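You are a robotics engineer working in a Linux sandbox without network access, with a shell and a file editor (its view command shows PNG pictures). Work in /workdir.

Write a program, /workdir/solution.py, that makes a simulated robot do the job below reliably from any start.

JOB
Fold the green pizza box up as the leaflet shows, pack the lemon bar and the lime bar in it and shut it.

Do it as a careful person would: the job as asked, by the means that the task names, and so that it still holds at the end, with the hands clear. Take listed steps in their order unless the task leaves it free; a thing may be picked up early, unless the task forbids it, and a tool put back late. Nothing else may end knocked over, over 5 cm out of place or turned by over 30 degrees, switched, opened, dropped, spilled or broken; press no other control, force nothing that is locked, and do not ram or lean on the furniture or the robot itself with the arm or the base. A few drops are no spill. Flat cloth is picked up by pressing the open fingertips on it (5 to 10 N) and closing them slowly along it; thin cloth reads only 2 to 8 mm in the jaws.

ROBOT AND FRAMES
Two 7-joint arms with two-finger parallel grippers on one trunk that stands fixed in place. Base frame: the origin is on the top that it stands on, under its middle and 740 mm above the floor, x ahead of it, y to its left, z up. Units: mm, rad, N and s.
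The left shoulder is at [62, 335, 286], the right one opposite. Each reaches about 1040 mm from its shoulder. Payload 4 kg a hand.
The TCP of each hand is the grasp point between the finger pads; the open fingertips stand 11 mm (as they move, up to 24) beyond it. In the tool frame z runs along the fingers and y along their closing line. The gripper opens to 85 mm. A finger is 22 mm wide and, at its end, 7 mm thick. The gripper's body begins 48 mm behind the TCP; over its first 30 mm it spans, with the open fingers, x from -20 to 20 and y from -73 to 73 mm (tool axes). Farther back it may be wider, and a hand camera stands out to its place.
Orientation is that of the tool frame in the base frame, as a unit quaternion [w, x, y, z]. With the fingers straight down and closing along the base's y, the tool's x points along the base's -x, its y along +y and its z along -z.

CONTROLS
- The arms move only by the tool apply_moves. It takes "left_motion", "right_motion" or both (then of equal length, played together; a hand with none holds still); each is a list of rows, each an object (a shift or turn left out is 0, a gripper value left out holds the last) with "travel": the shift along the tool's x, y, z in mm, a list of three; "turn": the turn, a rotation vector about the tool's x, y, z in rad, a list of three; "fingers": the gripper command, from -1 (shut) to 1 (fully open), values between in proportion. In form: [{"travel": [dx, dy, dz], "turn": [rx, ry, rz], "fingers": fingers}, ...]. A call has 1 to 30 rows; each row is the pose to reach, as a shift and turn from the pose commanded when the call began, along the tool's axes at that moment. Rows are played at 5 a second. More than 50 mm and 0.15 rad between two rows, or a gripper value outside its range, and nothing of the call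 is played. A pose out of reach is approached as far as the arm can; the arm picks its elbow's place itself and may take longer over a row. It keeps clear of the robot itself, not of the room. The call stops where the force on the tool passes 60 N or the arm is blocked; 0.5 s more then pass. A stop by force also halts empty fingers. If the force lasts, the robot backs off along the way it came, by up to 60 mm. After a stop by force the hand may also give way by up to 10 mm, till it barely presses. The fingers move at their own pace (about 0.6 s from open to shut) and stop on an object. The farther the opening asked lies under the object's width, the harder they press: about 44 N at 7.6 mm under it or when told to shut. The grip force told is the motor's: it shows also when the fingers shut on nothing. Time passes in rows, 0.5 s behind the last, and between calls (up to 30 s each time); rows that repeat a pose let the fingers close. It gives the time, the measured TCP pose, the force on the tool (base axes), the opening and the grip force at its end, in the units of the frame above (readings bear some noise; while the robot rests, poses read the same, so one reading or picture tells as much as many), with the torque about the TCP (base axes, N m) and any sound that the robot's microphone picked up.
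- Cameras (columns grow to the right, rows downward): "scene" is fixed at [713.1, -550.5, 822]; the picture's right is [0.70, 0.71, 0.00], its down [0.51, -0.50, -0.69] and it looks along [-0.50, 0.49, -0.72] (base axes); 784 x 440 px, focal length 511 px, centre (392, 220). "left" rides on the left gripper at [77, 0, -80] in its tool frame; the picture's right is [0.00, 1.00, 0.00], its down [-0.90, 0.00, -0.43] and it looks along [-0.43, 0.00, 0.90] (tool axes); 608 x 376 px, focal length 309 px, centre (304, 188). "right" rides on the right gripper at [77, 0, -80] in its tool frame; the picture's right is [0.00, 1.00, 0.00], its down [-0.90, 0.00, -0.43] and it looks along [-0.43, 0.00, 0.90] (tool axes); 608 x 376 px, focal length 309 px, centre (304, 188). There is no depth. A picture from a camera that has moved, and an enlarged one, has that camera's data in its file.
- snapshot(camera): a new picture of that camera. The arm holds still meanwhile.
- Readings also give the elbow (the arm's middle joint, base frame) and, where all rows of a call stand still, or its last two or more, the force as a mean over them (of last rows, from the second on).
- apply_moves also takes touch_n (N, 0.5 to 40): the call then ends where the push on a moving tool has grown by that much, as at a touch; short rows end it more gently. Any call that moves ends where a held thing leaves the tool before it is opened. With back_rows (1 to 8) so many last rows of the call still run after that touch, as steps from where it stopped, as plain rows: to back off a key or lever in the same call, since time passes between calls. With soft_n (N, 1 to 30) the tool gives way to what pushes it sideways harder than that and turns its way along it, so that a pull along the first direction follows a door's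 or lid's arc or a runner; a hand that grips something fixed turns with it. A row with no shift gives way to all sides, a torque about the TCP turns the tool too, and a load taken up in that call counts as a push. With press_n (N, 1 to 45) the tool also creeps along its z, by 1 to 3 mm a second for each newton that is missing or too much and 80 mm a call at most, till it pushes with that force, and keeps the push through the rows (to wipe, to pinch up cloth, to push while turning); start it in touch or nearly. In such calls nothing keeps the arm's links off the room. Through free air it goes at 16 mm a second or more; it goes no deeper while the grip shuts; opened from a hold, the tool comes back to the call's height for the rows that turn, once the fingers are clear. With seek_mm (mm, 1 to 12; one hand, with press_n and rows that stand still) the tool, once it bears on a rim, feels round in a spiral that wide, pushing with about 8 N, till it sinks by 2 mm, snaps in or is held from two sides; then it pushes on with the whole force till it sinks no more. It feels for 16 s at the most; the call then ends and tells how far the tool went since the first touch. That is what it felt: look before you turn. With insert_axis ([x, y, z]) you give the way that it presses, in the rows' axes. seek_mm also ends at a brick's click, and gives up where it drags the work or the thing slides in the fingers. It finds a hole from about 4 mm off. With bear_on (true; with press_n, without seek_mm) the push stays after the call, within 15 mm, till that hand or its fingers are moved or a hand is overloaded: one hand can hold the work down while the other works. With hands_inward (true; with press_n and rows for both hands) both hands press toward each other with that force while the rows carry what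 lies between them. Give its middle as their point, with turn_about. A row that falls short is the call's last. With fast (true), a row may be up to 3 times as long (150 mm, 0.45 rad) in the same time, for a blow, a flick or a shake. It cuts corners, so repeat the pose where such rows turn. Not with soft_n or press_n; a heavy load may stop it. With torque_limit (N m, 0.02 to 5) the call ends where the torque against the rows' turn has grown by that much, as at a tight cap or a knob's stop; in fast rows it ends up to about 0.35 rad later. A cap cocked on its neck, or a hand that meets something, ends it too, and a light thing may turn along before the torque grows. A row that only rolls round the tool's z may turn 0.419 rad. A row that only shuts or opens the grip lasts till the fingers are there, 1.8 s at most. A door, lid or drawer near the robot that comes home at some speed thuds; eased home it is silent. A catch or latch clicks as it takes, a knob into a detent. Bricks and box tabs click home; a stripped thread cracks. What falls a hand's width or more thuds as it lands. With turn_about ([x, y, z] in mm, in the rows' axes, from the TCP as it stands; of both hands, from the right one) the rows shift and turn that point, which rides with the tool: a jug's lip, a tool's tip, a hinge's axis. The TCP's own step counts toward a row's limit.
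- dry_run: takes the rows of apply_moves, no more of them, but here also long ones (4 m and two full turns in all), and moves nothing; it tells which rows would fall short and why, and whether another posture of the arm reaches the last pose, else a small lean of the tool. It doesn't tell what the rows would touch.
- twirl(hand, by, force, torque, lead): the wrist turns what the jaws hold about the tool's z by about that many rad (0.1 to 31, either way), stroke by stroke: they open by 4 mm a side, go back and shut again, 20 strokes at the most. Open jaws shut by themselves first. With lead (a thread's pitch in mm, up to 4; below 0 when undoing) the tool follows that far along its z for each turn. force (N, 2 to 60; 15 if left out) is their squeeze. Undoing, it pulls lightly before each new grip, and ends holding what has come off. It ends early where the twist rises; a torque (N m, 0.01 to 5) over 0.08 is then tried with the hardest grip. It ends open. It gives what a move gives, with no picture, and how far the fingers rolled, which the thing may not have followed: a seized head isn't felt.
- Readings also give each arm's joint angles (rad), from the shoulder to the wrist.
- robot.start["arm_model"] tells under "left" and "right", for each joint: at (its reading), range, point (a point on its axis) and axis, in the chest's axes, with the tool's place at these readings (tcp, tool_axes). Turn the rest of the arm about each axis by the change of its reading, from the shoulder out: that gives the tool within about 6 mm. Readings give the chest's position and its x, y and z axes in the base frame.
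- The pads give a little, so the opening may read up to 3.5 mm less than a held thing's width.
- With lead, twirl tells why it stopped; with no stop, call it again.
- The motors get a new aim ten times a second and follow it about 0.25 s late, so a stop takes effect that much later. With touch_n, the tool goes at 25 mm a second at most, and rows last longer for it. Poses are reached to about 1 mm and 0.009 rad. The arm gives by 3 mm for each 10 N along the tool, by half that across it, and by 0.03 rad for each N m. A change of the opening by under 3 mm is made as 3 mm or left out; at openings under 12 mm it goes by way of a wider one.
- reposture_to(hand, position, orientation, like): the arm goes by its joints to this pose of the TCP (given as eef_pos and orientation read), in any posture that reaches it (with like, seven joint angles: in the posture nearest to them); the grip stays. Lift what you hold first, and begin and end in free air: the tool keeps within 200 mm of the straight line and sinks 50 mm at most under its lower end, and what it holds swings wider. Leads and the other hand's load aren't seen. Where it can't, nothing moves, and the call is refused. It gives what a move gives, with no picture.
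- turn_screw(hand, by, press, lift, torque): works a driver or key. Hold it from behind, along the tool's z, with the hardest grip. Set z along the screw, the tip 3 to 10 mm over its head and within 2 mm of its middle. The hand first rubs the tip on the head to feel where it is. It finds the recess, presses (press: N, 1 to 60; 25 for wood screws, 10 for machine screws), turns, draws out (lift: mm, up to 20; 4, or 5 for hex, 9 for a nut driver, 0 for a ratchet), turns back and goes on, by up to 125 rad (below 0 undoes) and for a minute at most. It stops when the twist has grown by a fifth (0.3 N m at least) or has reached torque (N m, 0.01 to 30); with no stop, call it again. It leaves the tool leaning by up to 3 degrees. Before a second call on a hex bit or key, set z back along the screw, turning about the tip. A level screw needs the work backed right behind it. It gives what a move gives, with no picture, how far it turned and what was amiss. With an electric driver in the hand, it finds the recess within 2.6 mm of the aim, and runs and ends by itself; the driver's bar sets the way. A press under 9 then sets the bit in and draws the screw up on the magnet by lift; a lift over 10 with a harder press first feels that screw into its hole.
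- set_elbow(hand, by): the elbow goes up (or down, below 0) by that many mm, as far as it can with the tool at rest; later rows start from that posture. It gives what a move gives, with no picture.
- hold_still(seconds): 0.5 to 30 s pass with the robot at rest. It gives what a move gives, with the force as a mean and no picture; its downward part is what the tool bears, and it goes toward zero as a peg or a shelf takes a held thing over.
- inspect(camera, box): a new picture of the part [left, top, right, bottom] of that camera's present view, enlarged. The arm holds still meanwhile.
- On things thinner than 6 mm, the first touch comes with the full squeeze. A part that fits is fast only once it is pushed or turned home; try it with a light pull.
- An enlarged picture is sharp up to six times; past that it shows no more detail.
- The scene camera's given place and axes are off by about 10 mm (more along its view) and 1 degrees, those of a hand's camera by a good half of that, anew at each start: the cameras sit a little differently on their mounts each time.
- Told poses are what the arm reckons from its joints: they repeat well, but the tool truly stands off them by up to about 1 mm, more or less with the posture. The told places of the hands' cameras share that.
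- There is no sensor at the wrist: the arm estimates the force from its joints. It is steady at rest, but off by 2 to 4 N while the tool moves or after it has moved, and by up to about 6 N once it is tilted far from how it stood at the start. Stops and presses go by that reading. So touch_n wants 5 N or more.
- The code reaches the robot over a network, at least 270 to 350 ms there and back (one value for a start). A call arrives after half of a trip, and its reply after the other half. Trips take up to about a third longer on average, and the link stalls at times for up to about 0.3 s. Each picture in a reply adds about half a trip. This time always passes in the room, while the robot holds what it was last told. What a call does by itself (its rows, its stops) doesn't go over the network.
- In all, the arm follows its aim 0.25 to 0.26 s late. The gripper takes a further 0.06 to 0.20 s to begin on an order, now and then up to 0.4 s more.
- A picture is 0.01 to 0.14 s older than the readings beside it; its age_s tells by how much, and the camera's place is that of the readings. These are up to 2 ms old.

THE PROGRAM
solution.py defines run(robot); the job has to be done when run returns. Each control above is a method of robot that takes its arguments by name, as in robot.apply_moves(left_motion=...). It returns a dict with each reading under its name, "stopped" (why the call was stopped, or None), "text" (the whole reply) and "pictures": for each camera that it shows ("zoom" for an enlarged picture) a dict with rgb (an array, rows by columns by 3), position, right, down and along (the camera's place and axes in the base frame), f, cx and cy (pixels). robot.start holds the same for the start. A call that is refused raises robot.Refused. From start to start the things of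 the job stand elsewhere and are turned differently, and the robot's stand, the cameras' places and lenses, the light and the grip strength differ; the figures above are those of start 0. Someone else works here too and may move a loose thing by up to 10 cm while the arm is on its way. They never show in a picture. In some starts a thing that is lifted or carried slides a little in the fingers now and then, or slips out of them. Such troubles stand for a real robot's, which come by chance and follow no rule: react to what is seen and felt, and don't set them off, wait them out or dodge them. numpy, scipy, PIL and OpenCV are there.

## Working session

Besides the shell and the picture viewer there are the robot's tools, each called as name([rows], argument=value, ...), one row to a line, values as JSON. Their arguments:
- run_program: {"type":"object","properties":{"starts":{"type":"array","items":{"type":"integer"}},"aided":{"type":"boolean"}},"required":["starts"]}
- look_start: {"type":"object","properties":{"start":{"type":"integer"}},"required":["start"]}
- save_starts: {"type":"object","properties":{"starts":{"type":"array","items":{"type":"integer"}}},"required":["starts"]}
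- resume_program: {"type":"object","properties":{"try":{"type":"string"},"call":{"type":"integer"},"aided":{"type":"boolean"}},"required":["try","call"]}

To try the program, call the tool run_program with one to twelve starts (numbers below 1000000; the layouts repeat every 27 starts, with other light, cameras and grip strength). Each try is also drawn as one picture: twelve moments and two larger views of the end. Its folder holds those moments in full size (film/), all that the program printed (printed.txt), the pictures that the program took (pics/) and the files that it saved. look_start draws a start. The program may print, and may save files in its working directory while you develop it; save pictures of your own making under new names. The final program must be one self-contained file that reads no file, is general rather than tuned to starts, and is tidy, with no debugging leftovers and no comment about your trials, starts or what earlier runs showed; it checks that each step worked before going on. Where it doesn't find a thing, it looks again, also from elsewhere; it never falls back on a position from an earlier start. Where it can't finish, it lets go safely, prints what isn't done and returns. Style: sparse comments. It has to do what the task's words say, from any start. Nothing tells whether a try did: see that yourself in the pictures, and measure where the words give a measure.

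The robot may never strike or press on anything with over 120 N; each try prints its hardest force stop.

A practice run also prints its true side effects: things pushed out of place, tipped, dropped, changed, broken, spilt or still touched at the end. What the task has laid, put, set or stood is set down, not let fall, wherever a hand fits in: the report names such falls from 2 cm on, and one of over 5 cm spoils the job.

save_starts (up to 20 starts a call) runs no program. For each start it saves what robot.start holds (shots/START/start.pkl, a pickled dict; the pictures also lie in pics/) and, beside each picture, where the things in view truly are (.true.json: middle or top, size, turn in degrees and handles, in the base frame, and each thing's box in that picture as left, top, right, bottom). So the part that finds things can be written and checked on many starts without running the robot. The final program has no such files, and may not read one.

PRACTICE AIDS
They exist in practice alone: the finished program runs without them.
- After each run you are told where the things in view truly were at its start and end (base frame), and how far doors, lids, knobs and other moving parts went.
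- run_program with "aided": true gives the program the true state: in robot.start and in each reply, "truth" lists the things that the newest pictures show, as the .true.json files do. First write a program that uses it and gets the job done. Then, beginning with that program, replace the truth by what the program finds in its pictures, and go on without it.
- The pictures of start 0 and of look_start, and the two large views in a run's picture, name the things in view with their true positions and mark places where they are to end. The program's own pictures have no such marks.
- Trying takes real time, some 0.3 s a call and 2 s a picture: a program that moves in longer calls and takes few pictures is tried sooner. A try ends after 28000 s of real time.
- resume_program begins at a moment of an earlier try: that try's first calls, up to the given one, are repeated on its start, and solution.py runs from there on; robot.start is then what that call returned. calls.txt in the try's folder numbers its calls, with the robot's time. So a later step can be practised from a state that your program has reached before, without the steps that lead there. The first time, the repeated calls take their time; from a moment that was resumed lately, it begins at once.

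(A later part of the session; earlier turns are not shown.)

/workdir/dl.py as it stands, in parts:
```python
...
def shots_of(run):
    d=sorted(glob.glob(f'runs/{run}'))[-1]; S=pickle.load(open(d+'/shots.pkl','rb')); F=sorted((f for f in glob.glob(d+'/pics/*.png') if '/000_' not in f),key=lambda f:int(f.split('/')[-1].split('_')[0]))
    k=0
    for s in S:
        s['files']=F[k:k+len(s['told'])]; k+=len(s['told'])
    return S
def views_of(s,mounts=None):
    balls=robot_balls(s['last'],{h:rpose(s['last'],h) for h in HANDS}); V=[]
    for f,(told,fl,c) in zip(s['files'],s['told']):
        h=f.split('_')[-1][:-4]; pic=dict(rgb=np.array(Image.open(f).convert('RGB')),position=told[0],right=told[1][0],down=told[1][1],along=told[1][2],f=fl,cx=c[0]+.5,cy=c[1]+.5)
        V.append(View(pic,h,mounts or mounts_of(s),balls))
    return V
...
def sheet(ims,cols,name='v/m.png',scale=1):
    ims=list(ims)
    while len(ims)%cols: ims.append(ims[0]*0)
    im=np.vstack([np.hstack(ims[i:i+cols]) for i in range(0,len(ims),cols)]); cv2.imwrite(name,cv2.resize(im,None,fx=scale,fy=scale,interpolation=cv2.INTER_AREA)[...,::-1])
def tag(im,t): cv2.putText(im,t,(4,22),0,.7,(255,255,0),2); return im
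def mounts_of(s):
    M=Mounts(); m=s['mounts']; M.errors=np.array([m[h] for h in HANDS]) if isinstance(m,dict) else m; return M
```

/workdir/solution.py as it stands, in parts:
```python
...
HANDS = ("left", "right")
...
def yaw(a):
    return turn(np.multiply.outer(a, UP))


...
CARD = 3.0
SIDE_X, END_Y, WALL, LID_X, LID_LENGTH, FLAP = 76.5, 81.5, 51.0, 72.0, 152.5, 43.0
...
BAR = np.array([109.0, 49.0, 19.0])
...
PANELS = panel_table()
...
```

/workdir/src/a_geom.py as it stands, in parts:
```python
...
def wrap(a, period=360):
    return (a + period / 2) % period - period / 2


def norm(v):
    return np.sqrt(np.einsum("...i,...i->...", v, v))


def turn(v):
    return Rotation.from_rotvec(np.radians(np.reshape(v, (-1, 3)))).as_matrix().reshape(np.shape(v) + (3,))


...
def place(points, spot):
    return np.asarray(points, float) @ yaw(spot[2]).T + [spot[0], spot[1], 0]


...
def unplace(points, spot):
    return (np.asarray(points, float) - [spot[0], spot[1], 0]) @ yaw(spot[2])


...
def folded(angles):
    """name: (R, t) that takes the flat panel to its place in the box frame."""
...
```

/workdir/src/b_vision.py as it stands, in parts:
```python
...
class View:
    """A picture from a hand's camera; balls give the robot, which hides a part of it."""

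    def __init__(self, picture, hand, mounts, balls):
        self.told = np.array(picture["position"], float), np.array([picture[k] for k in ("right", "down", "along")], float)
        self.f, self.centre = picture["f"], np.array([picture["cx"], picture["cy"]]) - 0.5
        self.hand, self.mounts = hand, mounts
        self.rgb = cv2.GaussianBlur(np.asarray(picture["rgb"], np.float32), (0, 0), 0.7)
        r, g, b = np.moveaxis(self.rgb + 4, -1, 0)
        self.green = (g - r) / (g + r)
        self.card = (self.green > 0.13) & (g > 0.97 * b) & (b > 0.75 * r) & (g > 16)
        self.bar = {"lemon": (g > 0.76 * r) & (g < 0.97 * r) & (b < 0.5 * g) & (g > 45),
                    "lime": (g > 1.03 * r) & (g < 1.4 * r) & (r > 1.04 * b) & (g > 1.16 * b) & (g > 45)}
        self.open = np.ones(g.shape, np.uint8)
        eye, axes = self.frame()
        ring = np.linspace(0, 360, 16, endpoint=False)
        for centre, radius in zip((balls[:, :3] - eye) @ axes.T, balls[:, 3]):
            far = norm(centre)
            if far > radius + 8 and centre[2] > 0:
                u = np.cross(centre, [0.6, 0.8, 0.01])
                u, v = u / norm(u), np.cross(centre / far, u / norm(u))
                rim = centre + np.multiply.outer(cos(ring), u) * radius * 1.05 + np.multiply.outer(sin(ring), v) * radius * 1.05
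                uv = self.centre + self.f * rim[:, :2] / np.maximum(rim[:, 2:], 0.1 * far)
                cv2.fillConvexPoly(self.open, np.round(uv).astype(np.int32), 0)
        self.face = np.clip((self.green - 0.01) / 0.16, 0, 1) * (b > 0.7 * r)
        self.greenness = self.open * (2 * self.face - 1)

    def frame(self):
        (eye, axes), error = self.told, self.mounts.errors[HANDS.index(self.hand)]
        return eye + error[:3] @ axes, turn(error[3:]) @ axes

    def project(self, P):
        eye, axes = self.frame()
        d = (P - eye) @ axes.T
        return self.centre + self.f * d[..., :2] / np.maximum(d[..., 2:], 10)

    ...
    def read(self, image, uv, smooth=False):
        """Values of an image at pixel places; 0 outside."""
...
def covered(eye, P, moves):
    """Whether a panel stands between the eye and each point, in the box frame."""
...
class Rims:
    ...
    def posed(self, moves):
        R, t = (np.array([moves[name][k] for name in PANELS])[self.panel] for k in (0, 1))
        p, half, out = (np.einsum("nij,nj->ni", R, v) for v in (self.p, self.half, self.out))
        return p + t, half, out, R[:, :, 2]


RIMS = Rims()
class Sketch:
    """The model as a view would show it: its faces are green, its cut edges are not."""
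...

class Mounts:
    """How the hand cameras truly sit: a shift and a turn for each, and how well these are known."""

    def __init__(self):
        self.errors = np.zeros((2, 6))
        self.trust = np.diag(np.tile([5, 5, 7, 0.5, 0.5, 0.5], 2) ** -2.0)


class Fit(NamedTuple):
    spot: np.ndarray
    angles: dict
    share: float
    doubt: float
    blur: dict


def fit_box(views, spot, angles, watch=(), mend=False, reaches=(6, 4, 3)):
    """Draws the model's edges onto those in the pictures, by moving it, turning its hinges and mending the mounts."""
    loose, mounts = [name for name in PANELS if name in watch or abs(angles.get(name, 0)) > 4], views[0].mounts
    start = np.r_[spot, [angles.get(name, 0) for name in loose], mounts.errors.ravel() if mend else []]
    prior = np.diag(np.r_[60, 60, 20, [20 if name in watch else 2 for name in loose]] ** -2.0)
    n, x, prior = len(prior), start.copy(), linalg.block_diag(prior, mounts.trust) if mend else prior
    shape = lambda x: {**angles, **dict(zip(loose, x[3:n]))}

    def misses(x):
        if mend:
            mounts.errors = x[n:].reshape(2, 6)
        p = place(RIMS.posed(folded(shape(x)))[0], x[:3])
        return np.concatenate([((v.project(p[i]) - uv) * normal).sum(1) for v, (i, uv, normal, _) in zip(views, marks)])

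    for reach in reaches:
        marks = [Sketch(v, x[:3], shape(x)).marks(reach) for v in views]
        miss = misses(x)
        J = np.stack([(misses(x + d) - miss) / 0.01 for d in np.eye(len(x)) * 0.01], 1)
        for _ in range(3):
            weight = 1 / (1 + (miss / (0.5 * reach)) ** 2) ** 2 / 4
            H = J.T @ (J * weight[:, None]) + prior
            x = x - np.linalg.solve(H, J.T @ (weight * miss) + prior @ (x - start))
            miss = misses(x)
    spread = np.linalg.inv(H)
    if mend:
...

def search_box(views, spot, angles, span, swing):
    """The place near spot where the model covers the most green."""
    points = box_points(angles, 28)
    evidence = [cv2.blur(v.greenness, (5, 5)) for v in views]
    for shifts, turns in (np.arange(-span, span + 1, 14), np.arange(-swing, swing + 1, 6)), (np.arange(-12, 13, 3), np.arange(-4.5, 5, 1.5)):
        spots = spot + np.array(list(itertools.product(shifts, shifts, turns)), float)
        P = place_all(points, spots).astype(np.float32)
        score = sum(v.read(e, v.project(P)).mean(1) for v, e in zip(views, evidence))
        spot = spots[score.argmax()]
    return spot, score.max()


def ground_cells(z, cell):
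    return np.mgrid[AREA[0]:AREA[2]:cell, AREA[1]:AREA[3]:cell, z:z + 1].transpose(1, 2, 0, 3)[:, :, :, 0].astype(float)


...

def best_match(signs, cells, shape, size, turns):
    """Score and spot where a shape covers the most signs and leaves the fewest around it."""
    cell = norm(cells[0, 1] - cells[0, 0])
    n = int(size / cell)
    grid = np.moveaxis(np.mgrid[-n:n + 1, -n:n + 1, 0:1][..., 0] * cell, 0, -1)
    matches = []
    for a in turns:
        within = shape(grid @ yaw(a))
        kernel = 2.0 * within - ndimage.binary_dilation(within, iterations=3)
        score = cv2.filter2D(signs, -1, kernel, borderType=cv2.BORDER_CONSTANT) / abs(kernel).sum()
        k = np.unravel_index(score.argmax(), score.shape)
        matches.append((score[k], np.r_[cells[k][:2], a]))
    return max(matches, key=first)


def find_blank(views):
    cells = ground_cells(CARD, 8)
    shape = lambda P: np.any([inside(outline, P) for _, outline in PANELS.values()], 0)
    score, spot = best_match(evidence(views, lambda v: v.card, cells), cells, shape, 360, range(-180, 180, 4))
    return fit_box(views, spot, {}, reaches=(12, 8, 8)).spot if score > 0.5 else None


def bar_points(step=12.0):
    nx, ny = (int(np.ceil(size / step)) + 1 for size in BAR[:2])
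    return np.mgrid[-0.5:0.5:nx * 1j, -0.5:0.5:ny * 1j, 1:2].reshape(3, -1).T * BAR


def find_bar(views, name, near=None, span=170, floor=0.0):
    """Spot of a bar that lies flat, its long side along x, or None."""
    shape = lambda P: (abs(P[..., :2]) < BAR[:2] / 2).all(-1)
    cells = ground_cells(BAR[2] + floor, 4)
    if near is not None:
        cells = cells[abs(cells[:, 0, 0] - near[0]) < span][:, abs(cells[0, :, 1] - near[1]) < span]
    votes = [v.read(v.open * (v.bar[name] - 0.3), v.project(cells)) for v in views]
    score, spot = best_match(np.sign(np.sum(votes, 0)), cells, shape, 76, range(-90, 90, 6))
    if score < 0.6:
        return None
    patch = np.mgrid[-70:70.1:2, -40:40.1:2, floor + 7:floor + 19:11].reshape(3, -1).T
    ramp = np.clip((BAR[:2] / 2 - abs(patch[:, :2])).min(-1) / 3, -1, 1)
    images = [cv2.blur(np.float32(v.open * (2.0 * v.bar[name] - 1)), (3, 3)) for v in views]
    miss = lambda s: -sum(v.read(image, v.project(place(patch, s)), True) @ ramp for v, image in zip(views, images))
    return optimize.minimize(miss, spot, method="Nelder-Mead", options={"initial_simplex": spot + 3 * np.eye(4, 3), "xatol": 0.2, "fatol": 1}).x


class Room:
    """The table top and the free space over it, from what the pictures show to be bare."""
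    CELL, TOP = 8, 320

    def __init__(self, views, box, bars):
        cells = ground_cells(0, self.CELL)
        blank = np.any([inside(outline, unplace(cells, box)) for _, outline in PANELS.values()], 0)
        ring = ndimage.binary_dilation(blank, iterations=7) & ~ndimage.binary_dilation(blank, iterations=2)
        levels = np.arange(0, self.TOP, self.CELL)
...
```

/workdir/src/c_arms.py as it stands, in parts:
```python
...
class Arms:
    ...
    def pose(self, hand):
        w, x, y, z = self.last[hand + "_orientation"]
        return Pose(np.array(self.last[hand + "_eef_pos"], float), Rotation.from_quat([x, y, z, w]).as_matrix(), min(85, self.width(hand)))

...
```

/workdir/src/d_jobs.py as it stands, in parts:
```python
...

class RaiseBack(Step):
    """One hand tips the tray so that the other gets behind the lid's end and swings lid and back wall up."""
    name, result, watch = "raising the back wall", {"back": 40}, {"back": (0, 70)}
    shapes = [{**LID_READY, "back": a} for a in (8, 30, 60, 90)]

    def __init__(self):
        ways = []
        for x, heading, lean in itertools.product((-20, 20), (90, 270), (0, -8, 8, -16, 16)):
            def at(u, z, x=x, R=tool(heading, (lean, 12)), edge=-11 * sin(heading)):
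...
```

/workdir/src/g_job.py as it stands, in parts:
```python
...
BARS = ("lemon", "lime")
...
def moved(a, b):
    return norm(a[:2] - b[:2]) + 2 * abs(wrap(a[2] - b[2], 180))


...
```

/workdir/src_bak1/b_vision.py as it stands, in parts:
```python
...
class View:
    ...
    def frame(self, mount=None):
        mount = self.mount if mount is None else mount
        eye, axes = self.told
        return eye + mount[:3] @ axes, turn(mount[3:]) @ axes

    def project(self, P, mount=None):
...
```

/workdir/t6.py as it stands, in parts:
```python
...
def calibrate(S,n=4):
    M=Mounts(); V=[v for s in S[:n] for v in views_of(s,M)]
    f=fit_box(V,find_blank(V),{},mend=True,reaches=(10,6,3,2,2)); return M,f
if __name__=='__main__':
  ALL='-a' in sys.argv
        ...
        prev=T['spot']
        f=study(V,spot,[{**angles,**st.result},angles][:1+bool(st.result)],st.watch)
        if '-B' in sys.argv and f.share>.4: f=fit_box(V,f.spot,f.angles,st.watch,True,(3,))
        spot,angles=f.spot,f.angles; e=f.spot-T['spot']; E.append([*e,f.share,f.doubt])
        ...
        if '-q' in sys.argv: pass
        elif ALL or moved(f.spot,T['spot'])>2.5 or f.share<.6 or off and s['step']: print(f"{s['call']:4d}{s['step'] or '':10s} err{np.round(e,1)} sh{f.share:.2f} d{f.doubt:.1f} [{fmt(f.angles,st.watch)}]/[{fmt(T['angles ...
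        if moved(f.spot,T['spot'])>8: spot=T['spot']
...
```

```bash
cd /workdir; cat > /tmp/ed.py <<'E'
s=open('src/b_vision.py').read()
a=s.index('class Mounts:'); b=s.index('def search_box(')
s=s[:a]+'''class Mounts:
    """How the two hand cameras truly sit, as a shift and a turn of each, and how well that is known."""

    def __init__(self):
        self.errors, self.trust = np.zeros((2, 6)), np.diag(np.tile([5, 5, 7, 0.5, 0.5, 0.5], 2) ** -2.0)

    def learn(self, fit):
        self.errors, self.trust = fit.mounts, fit.trust


class Fit(NamedTuple):
    spot: np.ndarray
    angles: dict
    errors: np.ndarray
    mounts: np.ndarray
    trust: np.ndarray
    share: float
    doubt: float
    blur: dict

    def mend(self, views):
        for view, error in zip(views, self.errors):
            view.error = error


def fit_box(views, mounts, spot, angles, watch=(), reaches=(6, 4, 3)):
    """Draws the model's edges onto those in the pictures. Besides its place and hinges, the cameras' mounts and
    each view's own small error are free; the views are left mended."""
    loose = [name for name in PANELS if name in watch or abs(angles.get(name, 0)) > 4]
    start = np.r_[spot, [angles.get(name, 0) for name in loose], mounts.errors.ravel(), np.zeros(6 * len(views))]
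    prior = linalg.block_diag(np.diag(np.r_[60, 60, 20, [20 if name in watch else 2 for name in loose]] ** -2.0), mounts.trust,
                              np.diag(np.tile([1, 1, 1, 0.2, 0.2, 0.2], len(views)) ** -2.0))
    n, x = 3 + len(loose), start.copy()
    share_out = np.kron(np.c_[np.eye(2)[[HANDS.index(v.hand) for v in views]], np.eye(len(views))], np.eye(6))
    shape = lambda x: {**angles, **dict(zip(loose, x[3:n]))}
    points = lambda x: place(RIMS.posed(folded(shape(x)))[0], x[:3])

    def set_errors():
        for v, error in zip(views, (share_out @ x[n:]).reshape(-1, 6)):
            v.error = error

    set_errors()
    for reach in reaches:
        marks, P = [Sketch(v, x[:3], shape(x)).marks(reach) for v in views], points(x)
        moves, J = np.stack([(points(x[:n] + d) - P) / 0.01 for d in 0.01 * np.eye(n)], -1), []
        for k, (v, (i, _, normal, _)) in enumerate(zip(views, marks)):
            eye, axes = v.frame()
            d = (P[i] - eye) @ axes.T
            slope = np.c_[normal, -(normal * d[:, :2]).sum(1) / d[:, 2]] * v.f / d[:, 2:]
            J.append(np.c_[np.einsum("ni,nij->nj", slope @ axes, moves[i]), np.c_[-slope, np.radians(np.cross(d, slope))] @ share_out[6 * k:6 * k + 6]])
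        J, x0 = np.vstack(J), x
        miss = miss0 = np.concatenate([((v.project(P[i]) - uv) * normal).sum(1) for v, (i, uv, normal, _) in zip(views, marks)])
        for width in reach, reach / 2, reach / 3, reach / 3:
            weight = 1 / (1 + (miss / width) ** 2) ** 2 / 2
            H = J.T @ (J * weight[:, None]) + prior
            x = x - np.linalg.solve(H, J.T @ (weight * miss) + prior @ (x - start))
            miss = miss0 + J @ (x - x0)
        set_errors()
    spread = np.linalg.inv(H)
    sigma, share = np.sqrt(np.diag(spread)), (abs(miss) < 1.2).sum() / max(sum(len(m[3]) for m in marks), 20)
    return Fit(x[:3], shape(x), np.array([v.error for v in views]), x[n:n + 12].reshape(2, 6), np.linalg.inv(spread[n:n + 12, n:n + 12]),
               share, norm(sigma[:3] * [1, 1, 2]), dict(zip(loose, sigma[3:n])))


def likeness(views, spot, angles):
    return sum(Sketch(v, spot, angles).likeness() for v in views)


def study(views, mounts, spot, guesses, watch):
    """The likeliest fit: from each guess, the watched hinges are swept in turn through their ranges."""
    fits = []
    for angles in guesses:
        there = fit_box(views, mounts, spot, angles, watch, (14, 9, 5)).spot
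        score = likeness(views, there, angles)
        for name, (low, high) in watch.items():
            trials = [{**angles, name: a} for a in np.arange(low, high, 4.0)]
            score, angles = max([(score + 3, angles)] + [(likeness(views, there, trial), trial) for trial in trials], key=first)
        fit = fit_box(views, mounts, there, angles, watch)
        fits.append((likeness(views, fit.spot, fit.angles) - 3 * len(fits), fit))
    fit = max(fits, key=first)[1]
    fit.mend(views)
    return fit


'''+s[b:]
s=s.replace("def __init__(self, picture, hand, mounts, balls):","def __init__(self, picture, hand, error, balls):").replace("self.hand, self.mounts = hand, mounts","self.hand, self.error = hand, error")
s=s.replace('''        (eye, axes), error = self.told, self.mounts.errors[HANDS.index(self.hand)]
        return eye + error[:3] @ axes, turn(error[3:]) @ axes
''','''        eye, axes = self.told
        return eye + self.error[:3] @ axes, turn(self.error[3:]) @ axes
''')
s=s.replace('''"""A picture from a hand's camera; balls give the robot, which hides a part of it."""''','''"""A picture from a hand's camera; error is a shift and a turn in its axes, and balls give the robot, which hides a part of it."""''')
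s=s.replace("    return fit_box(views, spot, {}, reaches=(12, 8, 8)).spot if score > 0.5 else None","    return spot if score > 0.5 else None")
open('src/b_vision.py','w').write(s)
s=open('dl.py').read().replace("View(pic,h,mounts or mounts_of(s),balls)","View(pic,h,(mounts or mounts_of(s)).errors[HANDS.index(h)],balls)")
open('dl.py','w').write(s)
s=open('t6.py').read()
s=s.replace("f=fit_box(V,find_blank(V),{},mend=True,reaches=(10,6,3,2,2)); return","f=fit_box(V,M,find_blank(V),{},reaches=(12,12,8,5,3,2)); M.learn(f); return")
s=s.replace("f=study(V,spot,","f=study(V,M,spot,").replace("if '-B' in sys.argv and f.share>.4: f=fit_box(V,f.spot,f.angles,st.watch,True,(3,))","if '-B' in sys.argv and f.share>.6: M.learn(f)")
open('t6.py','w').write(s)
E
python3 /tmp/ed.py; export OMP_NUM_THREADS=1; R="067_start0 067_start4 067_start38 067_start21"; (python3 t6.py $R -q > o1.txt & python3 t6.py $R -q -B > o2.txt; wait); cat o1.txt o2.txt | cut -c1-250 | head -c 9000
```

```text
067_start0 survey err [ 1.06 -0.6  -0.15] share 0.92 [ 0.81  0.27  4.42  0.37 -0.31 -0.35  1.33 -1.54 -6.94 -0.97  0.18  0.33]
[ 0.81  0.27  4.42  0.37 -0.31 -0.35  1.33 -1.54 -6.94 -0.97  0.18  0.33] rms [0.64 1.78 0.31] max [1.74 3.51 0.6 ] mean [-0.2  -1.11  0.04  0.78  2.08] sd [0.5  1.32 0.33 0.1  0.3 ]
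067_start4 survey err [ 0.51  0.76 -0.23] share 0.90 [-5.   -0.31 -1.93  0.06 -0.01  0.01 -4.06  2.39 -1.03  0.01  0.1  -0.3 ]
[-5.   -0.31 -1.93  0.06 -0.01  0.01 -4.06  2.39 -1.03  0.01  0.1  -0.3 ] rms [1.25 1.14 0.31] max [2.88 3.32 0.73] mean [ 1.06  0.18 -0.01  0.77  2.03] sd [0.67 0.97 0.27 0.14 0.19]
067_start38 survey err [0.63 0.64 0.26] share 0.89 [-3.45  1.72  3.37 -0.01 -0.13 -0.04 -3.62  2.39 -7.04  0.22  0.66  0.09]
[-3.45  1.72  3.37 -0.01 -0.13 -0.04 -3.62  2.39 -7.04  0.22  0.66  0.09] rms [0.76 0.75 0.28] max [1.88 1.86 0.62] mean [-0.15  0.21  0.09  0.81  1.97] sd [0.73 0.78 0.28 0.1  0.16]
067_start21 survey err [-0.19  0.78 -0.27] share 0.89 [ 1.3   1.72  4.5   0.23 -0.27  0.5  -1.09  5.85 -2.22  0.5  -0.16  0.15]
[ 1.3   1.72  4.5   0.23 -0.27  0.5  -1.09  5.85 -2.22  0.5  -0.16  0.15] rms [0.8  1.19 0.38] max [2.17 2.81 0.53] mean [-0.36 -0.39  0.34  0.8   1.94] sd [0.63 1.19 0.25 0.13 0.23]
067_start0 survey err [ 1.06 -0.6  -0.15] share 0.92 [ 0.81  0.27  4.42  0.37 -0.31 -0.35  1.33 -1.54 -6.94 -0.97  0.18  0.33]
[-0.24 -2.14  6.12  0.65 -0.34 -0.44  2.13 -1.23 -6.06 -0.99  0.22  0.14] rms [0.56 1.4  0.29] max [2.02 2.94 0.51] mean [-0.18 -1.09  0.02  0.78  1.74] sd [0.47 0.65 0.31 0.13 0.27]
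067_start4 survey err [ 0.51  0.76 -0.23] share 0.90 [-5.   -0.31 -1.93  0.06 -0.01  0.01 -4.06  2.39 -1.03  0.01  0.1  -0.3 ]
[-5.6  -3.46 -0.61  0.39 -0.1   0.06 -3.8   0.12 -0.32  0.25  0.15 -0.31] rms [1.45 0.96 0.34] max [2.56 3.34 0.78] mean [1.18 0.17 0.04 0.79 1.61] sd [1.08 0.69 0.37 0.12 0.22]
067_start38 survey err [0.63 0.64 0.26] share 0.89 [-3.45  1.72  3.37 -0.01 -0.13 -0.04 -3.62  2.39 -7.04  0.22  0.66  0.09]
[-3.26  0.34  5.77  0.09 -0.12 -0.21 -3.7   1.29 -5.67  0.46  0.7  -0.03] rms [0.69 0.66 0.27] max [1.67 1.72 0.64] mean [-0.2   0.08 -0.01  0.8   1.57] sd [0.66 0.53 0.27 0.11 0.18]
067_start21 survey err [-0.19  0.78 -0.27] share 0.89 [ 1.3   1.72  4.5   0.23 -0.27  0.5  -1.09  5.85 -2.22  0.5  -0.16  0.15]
[ 0.24  0.06  5.55  0.55 -0.39  0.68 -1.85  4.93 -0.01  0.79 -0.17  0.21] rms [1.34 1.06 0.37] max [2.45 2.85 0.61] mean [ 0.41 -0.47  0.37  0.79  1.62] sd [1.47 0.88 0.26 0.14 0.26]
```

```bash
cd /workdir; cat > /tmp/ed.py <<'E'
def sub(s,a,b):
    assert a in s,a
    return s.replace(a,b)
s=open('src/b_vision.py').read()
s=sub(s,"        self.greenness = self.open * (2 * self.face - 1)\n","""        unprinted = cv2.morphologyEx(self.face, cv2.MORPH_CLOSE, np.ones((9, 9)))
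        self.greenness = (2 * unprinted - 1) * self.open * ~(self.bar["lemon"] | self.bar["lime"])
""")
a=s.index('def best_match('); b=s.index('def find_blank(')
s=s[:a]+'''def best_match(signs, cells, shape, size, turns):
    """Score and spot where a shape covers the most signs and leaves the fewest around it; cells out of sight are 0."""
    cell = norm(cells[0, 1] - cells[0, 0])
    n = int(size / cell)
    grid = np.moveaxis(np.mgrid[-n:n + 1, -n:n + 1, 0:1][..., 0] * cell, 0, -1)
    matches = []
    for a in turns:
        within = shape(grid @ yaw(a))
        kernel = 2.0 * within - ndimage.binary_dilation(within, iterations=3)
        score, seen = (cv2.filter2D(f(signs), -1, f(kernel) / abs(kernel).sum(), borderType=cv2.BORDER_CONSTANT) for f in (np.array, np.abs))
        k = np.unravel_index(score.argmax(), score.shape)
        matches.append((score[k], score[k] / max(seen[k], 0.7), np.r_[cells[k][:2], a]))
    return max(matches, key=first)[1:]


'''+s[b:]
a=s.index('def find_bar('); b=s.index('class Room:')
s=s[:a]+'''def in_sight(view, P, spot, angles):
    hidden = covered(unplace(view.frame()[0], spot), unplace(P.reshape(-1, 3), spot), folded(angles))
    return view.read(view.open, view.project(P)) * ~hidden.reshape(P.shape[:-1])


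def find_bar(views, name, box, near=None):
    """Spot of a bar that lies flat, its long side along x, or None. box gives the spot and the angles of what may hide it."""
    shape = lambda P: (abs(P[..., :2]) < BAR[:2] / 2).all(-1)
    cells = ground_cells(BAR[2], 4)
    if near is not None:
        cells = cells[abs(cells[:, 0, 0] - near[0]) < 190][:, abs(cells[0, :, 1] - near[1]) < 190]
    votes = [in_sight(v, cells, *box) * (v.read(v.bar[name], v.project(cells)) - 0.3) for v in views]
    score, spot = best_match(np.sign(np.sum(votes, 0)), cells, shape, 76, range(-90, 90, 6))
    if score < 0.65:
        return None
    floor = bar_floor(spot, box[0])
    patch = np.mgrid[-70:70.1:2, -40:40.1:2, floor + 7:floor + 19:11].reshape(3, -1).T
    ramp = np.clip((BAR[:2] / 2 - abs(patch[:, :2])).min(-1) / 3, -1, 1)
    images = [cv2.blur(np.float32(v.open * (2.0 * v.bar[name] - 1)), (3, 3)) for v in views]
    weights = [ramp * in_sight(v, place(patch, spot), *box) / norm(v.frame()[0] - [*spot[:2], 0]) ** 2 * 1e5 for v in views]
    miss = lambda s: -sum(v.read(image, v.project(place(patch, s)), True) @ w for v, image, w in zip(views, images, weights))
    simplex = spot + 3 * np.eye(4, 3)
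    return optimize.minimize(miss, spot, method="Nelder-Mead", options={"initial_simplex": simplex, "xatol": 0.2, "fatol": 1}).x


def bar_floor(bar, box):
    return CARD if (abs(unplace([*bar[:2], 0], box)[:2]) < END_Y).all() else 0


'''+s[b:]
open('src/b_vision.py','w').write(s)
E
python3 /tmp/ed.py
cat > t12.py <<'E'
exec(open('t6.py').read().split("if __name__")[0])
for run in sys.argv[1:]:
    S=shots_of(run); M,f=calibrate(S); V=[v for s in S[:4] for v in views_of(s,M)]; T=S[3]['truth']
    er=lambda b,t: 'none' if b is None else str(np.round(np.r_[b[:2]-t[:2],wrap(b[2]-t[2],180)],1)).replace('. ',' ')
    print(run,[er(find_bar(V,n,(T['spot'],{})),T['bars'][n]) for n in BARS])
    for s in S[4:]:
        T=s['truth']; V=views_of(s,M); A=dict(T['angles'])
        if s['step']=='RaiseBack': continue
        if A.get('lid',0)>10: break
        f=fit_box(V,M,T['spot'],A)
        if f.share>.6: M.learn(f)
        o=''; t=time.time()
        for n in BARS:
            b=T['bars'][n]; vis=np.max([in_sight(v,place(bar_points(),b),T['spot'],A) for v in V],0).mean(); r=find_bar(V,n,(T['spot'],A),b)
            under=min(norm(np.array(s['last'][h+'_eef_pos'][:2])-b[:2]) for h in HANDS)<12
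            if r is None and vis>.7 or r is not None and moved(r,b)>4 or under: o+=f" {n}{'*'*int(under)} vis{vis:.2f} {er(r,b)}"
        if o: print(s['call'],o,f'{time.time()-t:.1f}s')
E
export OMP_NUM_THREADS=1;(python3 t12.py 067_start0 067_start4 067_start15 > o1.txt & python3 t12.py 067_start38 067_start41 067_start21 > o2.txt; wait); cat o1.txt o2.txt | cut -c1-250 | head -c 9000
```

```text
067_start0 ['[ 0.7 -0.5 -0.1]', '[ 0.9 -2  -1.1]']
45  lemon vis0.55 [ 2.8 -6.9 -9.6] 0.3s
57  lemon vis0.55 [  4.1  -9  -14 ] 0.2s
60  lemon vis1.00 [ 1.2 -4.3 -0.4] 0.2s
71  lemon vis0.97 [ 2.4 -8.4 -1.1] 0.2s
89  lime vis0.91 none 0.2s
100  lime vis0.92 none 0.2s
119  lemon vis1.00 none 0.2s
130  lemon vis1.00 none 0.2s
133  lemon* vis1.00 [ 0.4 -0.7 -1.1] 0.2s
140  lemon* vis1.00 [ 1  -0.6 -0.1] 0.3s
143  lemon* vis1.00 [ 1.4 -0.4  0.2] 0.3s
154  lemon* vis1.00 [2.7 0.1 0.6] 0.2s
159  lemon vis0.58 [-0.1 -2.2 -2.6] 0.2s
173  lemon vis0.50 [ 1.9 -6  -0.1] 0.2s
180  lemon vis0.45 [ 2  -6   0.2] 0.2s
183  lemon vis0.89 [0.5 5.5 0.4] 0.3s
197  lemon vis0.85 [0.8 6  0.5] 0.3s
250  lemon* vis1.00 [ 1.2  0.4 -0.1] 0.3s
262  lemon* vis1.00 [ 1.3  0.2 -0.2] 0.2s
265  lemon* vis1.00 [ 1.4 -0   0.4] 0.2s
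272  lemon* vis1.00 [ 0.9 -0.5 -0.3] 0.2s
275  lemon* vis1.00 [ 1.4 -0.7 -0.2] 0.2s
283  lemon* vis1.00 [ 2.2 -0.1 -0.2] 0.2s
286  lemon* vis1.00 [ 1.5 -0.3 -0.1] 0.2s
293  lemon* vis1.00 [ 1.2 -0.1 -0.7] 0.2s
296  lemon* vis1.00 [ 1.6 -0.5 -0.1] 0.2s
303  lemon* vis1.00 [ 0.7 -0.3  0 ] 0.3s
306  lemon* vis1.00 [ 0.2 -0.3 -0 ] 0.2s
313  lemon* vis1.00 [ 1.5 -0.3  0.2] 0.2s
067_start4 ['[1.4 1.1 0 ]', '[ 1.3  1  -0.6]']
63  lime vis0.64 [ 3.9  0.7 -0.9] 0.3s
107  lime vis1.00 [ 6.8  1.1 -5.5] 0.2s
118  lime vis1.00 [ 9.6 -2.2 -4.9] 0.2s
123  lime* vis1.00 [ 0.5 -0.6 -0.6] 0.3s
135  lime* vis1.00 [ 1.7 -0.8  0 ] 0.3s
139  lemon vis0.64 [-0.6 -7.2 -2 ] 0.3s
154  lemon vis0.71 [-5.3 -6.9 10.1] 0.3s
165  lime vis0.68 [-5.6 -2.3 12.9] 0.2s
187  lemon vis0.79 [ 0.1 -2.9  0.7] 0.2s
240  lemon vis0.76 [ 0.3 -3.6  0.7] 0.2s
257  lemon* vis1.00 [ 1.4 -2.1  0.7] 0.3s
268  lemon* vis1.00 [ 1  -0.5 -0.7] 0.3s
272  lime* vis1.00 [ 0.1 -1.4  0.2] 0.3s
284  lime* vis1.00 [-0.1  1.2  0.2] 0.2s
289  lemon* vis1.00 [ 1.5 -0.6 -0.7] lime vis1.00 [ 7.3 -2.2 -0.3] 0.3s
301  lemon* vis1.00 [4.4 0.2 0.5] 0.3s
305  lemon vis1.00 [7.4 0.3 1.1] lime vis0.92 [2.4 5.2 1.2] 0.3s
067_start15 ['[-3.7 -1.8 -0.8]', '[-1.6 -2.6  0.1]']
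41  lemon vis0.77 [-1.2 -3.9  1.6] lime* vis1.00 [ 2.7 -0.4 -0.3] 0.3s
52  lemon vis0.77 [-1  -3.1  1.7] lime* vis1.00 none 0.2s
54  lemon vis0.76 [-1.1 -3.1  1.7] lime* vis1.00 none 0.2s
56  lemon vis0.76 [-1.2 -3.4  1.6] lime* vis1.00 none 0.2s
58  lemon vis0.76 [-1.2 -3.2  1.7] lime* vis1.00 none 0.2s
60  lemon vis0.76 [-1.2 -3.5  1.6] lime* vis1.00 none 0.2s
62  lemon vis0.76 [-1.2 -3.3  1.6] lime* vis1.00 none 0.2s
64  lemon vis0.76 [-1.2 -3.3  1.6] lime* vis1.00 none 0.2s
66  lemon vis0.76 [-1.2 -3.1  1.7] lime* vis1.00 none 0.3s
067_start38 ['[-0.1  0.3 -0 ]', '[-1.3  1.8 -0.1]']
43  lemon vis0.67 [ -5   -3.7 -12.7] 0.3s
46  lime vis0.85 [ 0.8 -1.1  4.3] 0.3s
58  lime vis0.79 [ 1.8 -1.9  3.6] 0.3s
61  lemon vis1.00 none 0.2s
76  lemon vis0.83 none 0.2s
92  lemon vis0.76 none lime vis0.65 [ 2.2 -0.7  2.2] 0.2s
103  lemon vis0.74 [ 6.1 -4.6  4.4] lime vis0.64 [ 3.8 -4.5 12 ] 0.3s
106  lemon vis0.64 [ 1.6 -1.4  5.8] 0.2s
121  lemon* vis1.00 [-0.1 -0.4  0.4] 0.3s
133  lemon* vis1.00 [ 0.3 -0.9 -0.6] lime vis1.00 [ 1.3 -1.2 -1.4] 0.3s
165  lime vis0.89 [0.9 0.6 4.9] 0.3s
176  lemon vis0.73 [ 4.4 -6.6  1.1] 0.2s
180  lime vis0.58 [-3.8  0.9  1.2] 0.3s
186  lime vis0.58 [-3.7  0.9  1.2] 0.3s
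189  lime vis0.62 [ 7.4  4  12.2] 0.2s
266  lemon* vis1.00 [ 0  -0.7 -0.6] 0.3s
274  lemon* vis1.00 [-1  -0.5 -0.6] 0.3s
277  lemon* vis1.00 [-1.2 -0.6 -0.2] lime vis1.00 [ 0  -1.1 -1.5] 0.3s
288  lemon* vis1.00 [ 3.5  0.4 -0.2] lime vis0.71 [ 1.1 -3.7 -8.5] 0.3s
291  lemon vis0.71 [-0.4  3.3  2.5] lime* vis1.00 [-0.5 -1.6 -0 ] 0.3s
302  lemon vis1.00 none lime* vis1.00 [ 1.8 -1.4  0.4] 0.2s
306  lemon vis0.94 [-0.8  2.9  0.5] 0.3s
309  lemon vis0.94 [ 0.9  4.3 -0.5] 0.3s
067_start41 ['[3.4 1  0.1]', '[ 1  -0.5 -0.4]']
18  lemon vis0.45 [5.1 0.7 0.7] lime* vis1.00 [ 0.6  0.5 -0.3] 0.3s
29  lime* vis1.00 [1.1 0.6 0.4] 0.2s
92  lemon vis1.00 [ 2.7 -4.9 -1.2] 0.2s
103  lemon vis0.89 [ 2.9 -8  -1.4] 0.3s
123  lime vis0.89 none 0.2s
134  lime vis0.73 none 0.2s
150  lemon vis0.56 [5.6 4.2 0.9] 0.3s
154  lime vis0.45 [ 5.8  3.3 -0.8] 0.4s
165  lime vis0.89 none 0.2s
169  lemon vis0.65 [ 6.3 -3.6  0 ] 0.2s
175  lemon vis0.67 [ 7.1 -5.2 -1 ] 0.2s
241  lemon* vis1.00 [ 0.8  0.8 -0.2] 0.3s
244  lime* vis1.00 [ 0.1 -0   0.3] 0.3s
255  lime vis0.85 [10.2 -6.2  4.2] 0.3s
258  lime* vis1.00 [ 0.2  0  -0.6] 0.3s
269  lime* vis1.00 [0.2 0.2 0.2] 0.2s
272  lemon* vis1.00 [ 1   0.2 -0.1] lime vis0.91 [-3.1 -2.3  1.3] 0.3s
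284  lemon* vis1.00 [-0  -1.4  1 ] 0.3s
287  lemon vis1.00 [-0  -1.6  1.5] 0.3s
294  lemon vis1.00 [ 1.2 -0.9  1.3] 0.3s
298  lemon vis0.91 [ 3.8 -2  -0.4] 0.3s
067_start21 ['[0.3 3.2 0.7]', '[-2   0.5  0.9]']
238  lemon* vis1.00 [3.8 0.8 0.7] lime vis0.98 none 0.2s
249  lemon* vis1.00 [ 2.7  1.6 -2.6] 0.3s
252  lemon* vis1.00 [ 4.6  1.2 -3.1] 0.3s
264  lemon* vis1.00 [ 3.5  0.5 -0.1] 0.3s
267  lemon* vis1.00 [ 3.4  1  -0.9] 0.2s
274  lemon* vis1.00 [ 4   0.6 -0.4] 0.3s
277  lemon* vis1.00 [ 3.6  0.7 -0.9] 0.2s
284  lemon* vis1.00 [ 3.2  0.5 -0.4] 0.2s
287  lemon* vis1.00 [ 3.3  0.7 -1.3] 0.2s
298  lemon* vis1.00 [ 4.7  0.5 -1 ] 0.2s
301  lemon* vis1.00 [ 3.2  0.3 -1.2] 0.3s
308  lemon* vis1.00 [ 4.9  1  -0.6] 0.3s
```

```bash
cd /workdir; cat > t13.py <<'E'
exec(open('dl.py').read())
ims=[]
for a in sys.argv[1:]:
    run,c,n=a.split(':'); s={s['call']:s for s in shots_of('067_start'+run)}[int(c)]; T=s['truth']; b=T['bars'][n]
    v=max(views_of(s),key=lambda v:in_sight(v,place(bar_points(),b),T['spot'],T['angles']).mean()-norm(v.frame()[0]-[*b[:2],0])/3000)
    u=v.project(np.r_[b[:2],15]).astype(int)+100; crop=lambda im:cv2.resize(np.pad(im,((100,100),(100,100),(0,0)))[max(u[1]-90,0):u[1]+90,max(u[0]-90,0):u[0]+90].astype('u1'),(300,300))
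    im=v.rgb.copy(); m=np.stack([v.bar['lemon'],v.bar['lime'],v.open*.3],-1)*255
    for z in (0,19): cv2.polylines(m,[np.round(v.project(place(np.array([[-1,-1,0],[1,-1,0],[1,1,0],[-1,1,0]])*BAR/2+[0,0,z],b))).astype(np.int32)],True,(255,255,255))
    ims+=[tag(crop(im),a),crop(m)]; print(a,np.round(np.median(v.read(v.rgb,v.project(place(bar_points(),b))),0)))
sheet(ims,6)
E
python3 t13.py 0:89:lime 0:119:lemon 15:52:lime 38:61:lemon 38:302:lemon 41:123:lime 21:252:lemon 4:118:lime 0:71:lemon 4:301:lemon 21:238:lime 38:189:lime
```

```text
0:89:lime [253. 253. 251.]
0:119:lemon [170. 142.  57.]
15:52:lime [212. 241. 109.]
38:61:lemon [230. 196.  69.]
38:302:lemon [152. 131.  73.]
41:123:lime [177. 192. 148.]
21:252:lemon [252. 224.  89.]
4:118:lime [163. 185.  93.]
0:71:lemon [201. 166.  51.]
4:301:lemon [156. 129.  46.]
21:238:lime [214. 241. 127.]
38:189:lime [71. 88. 40.]
```

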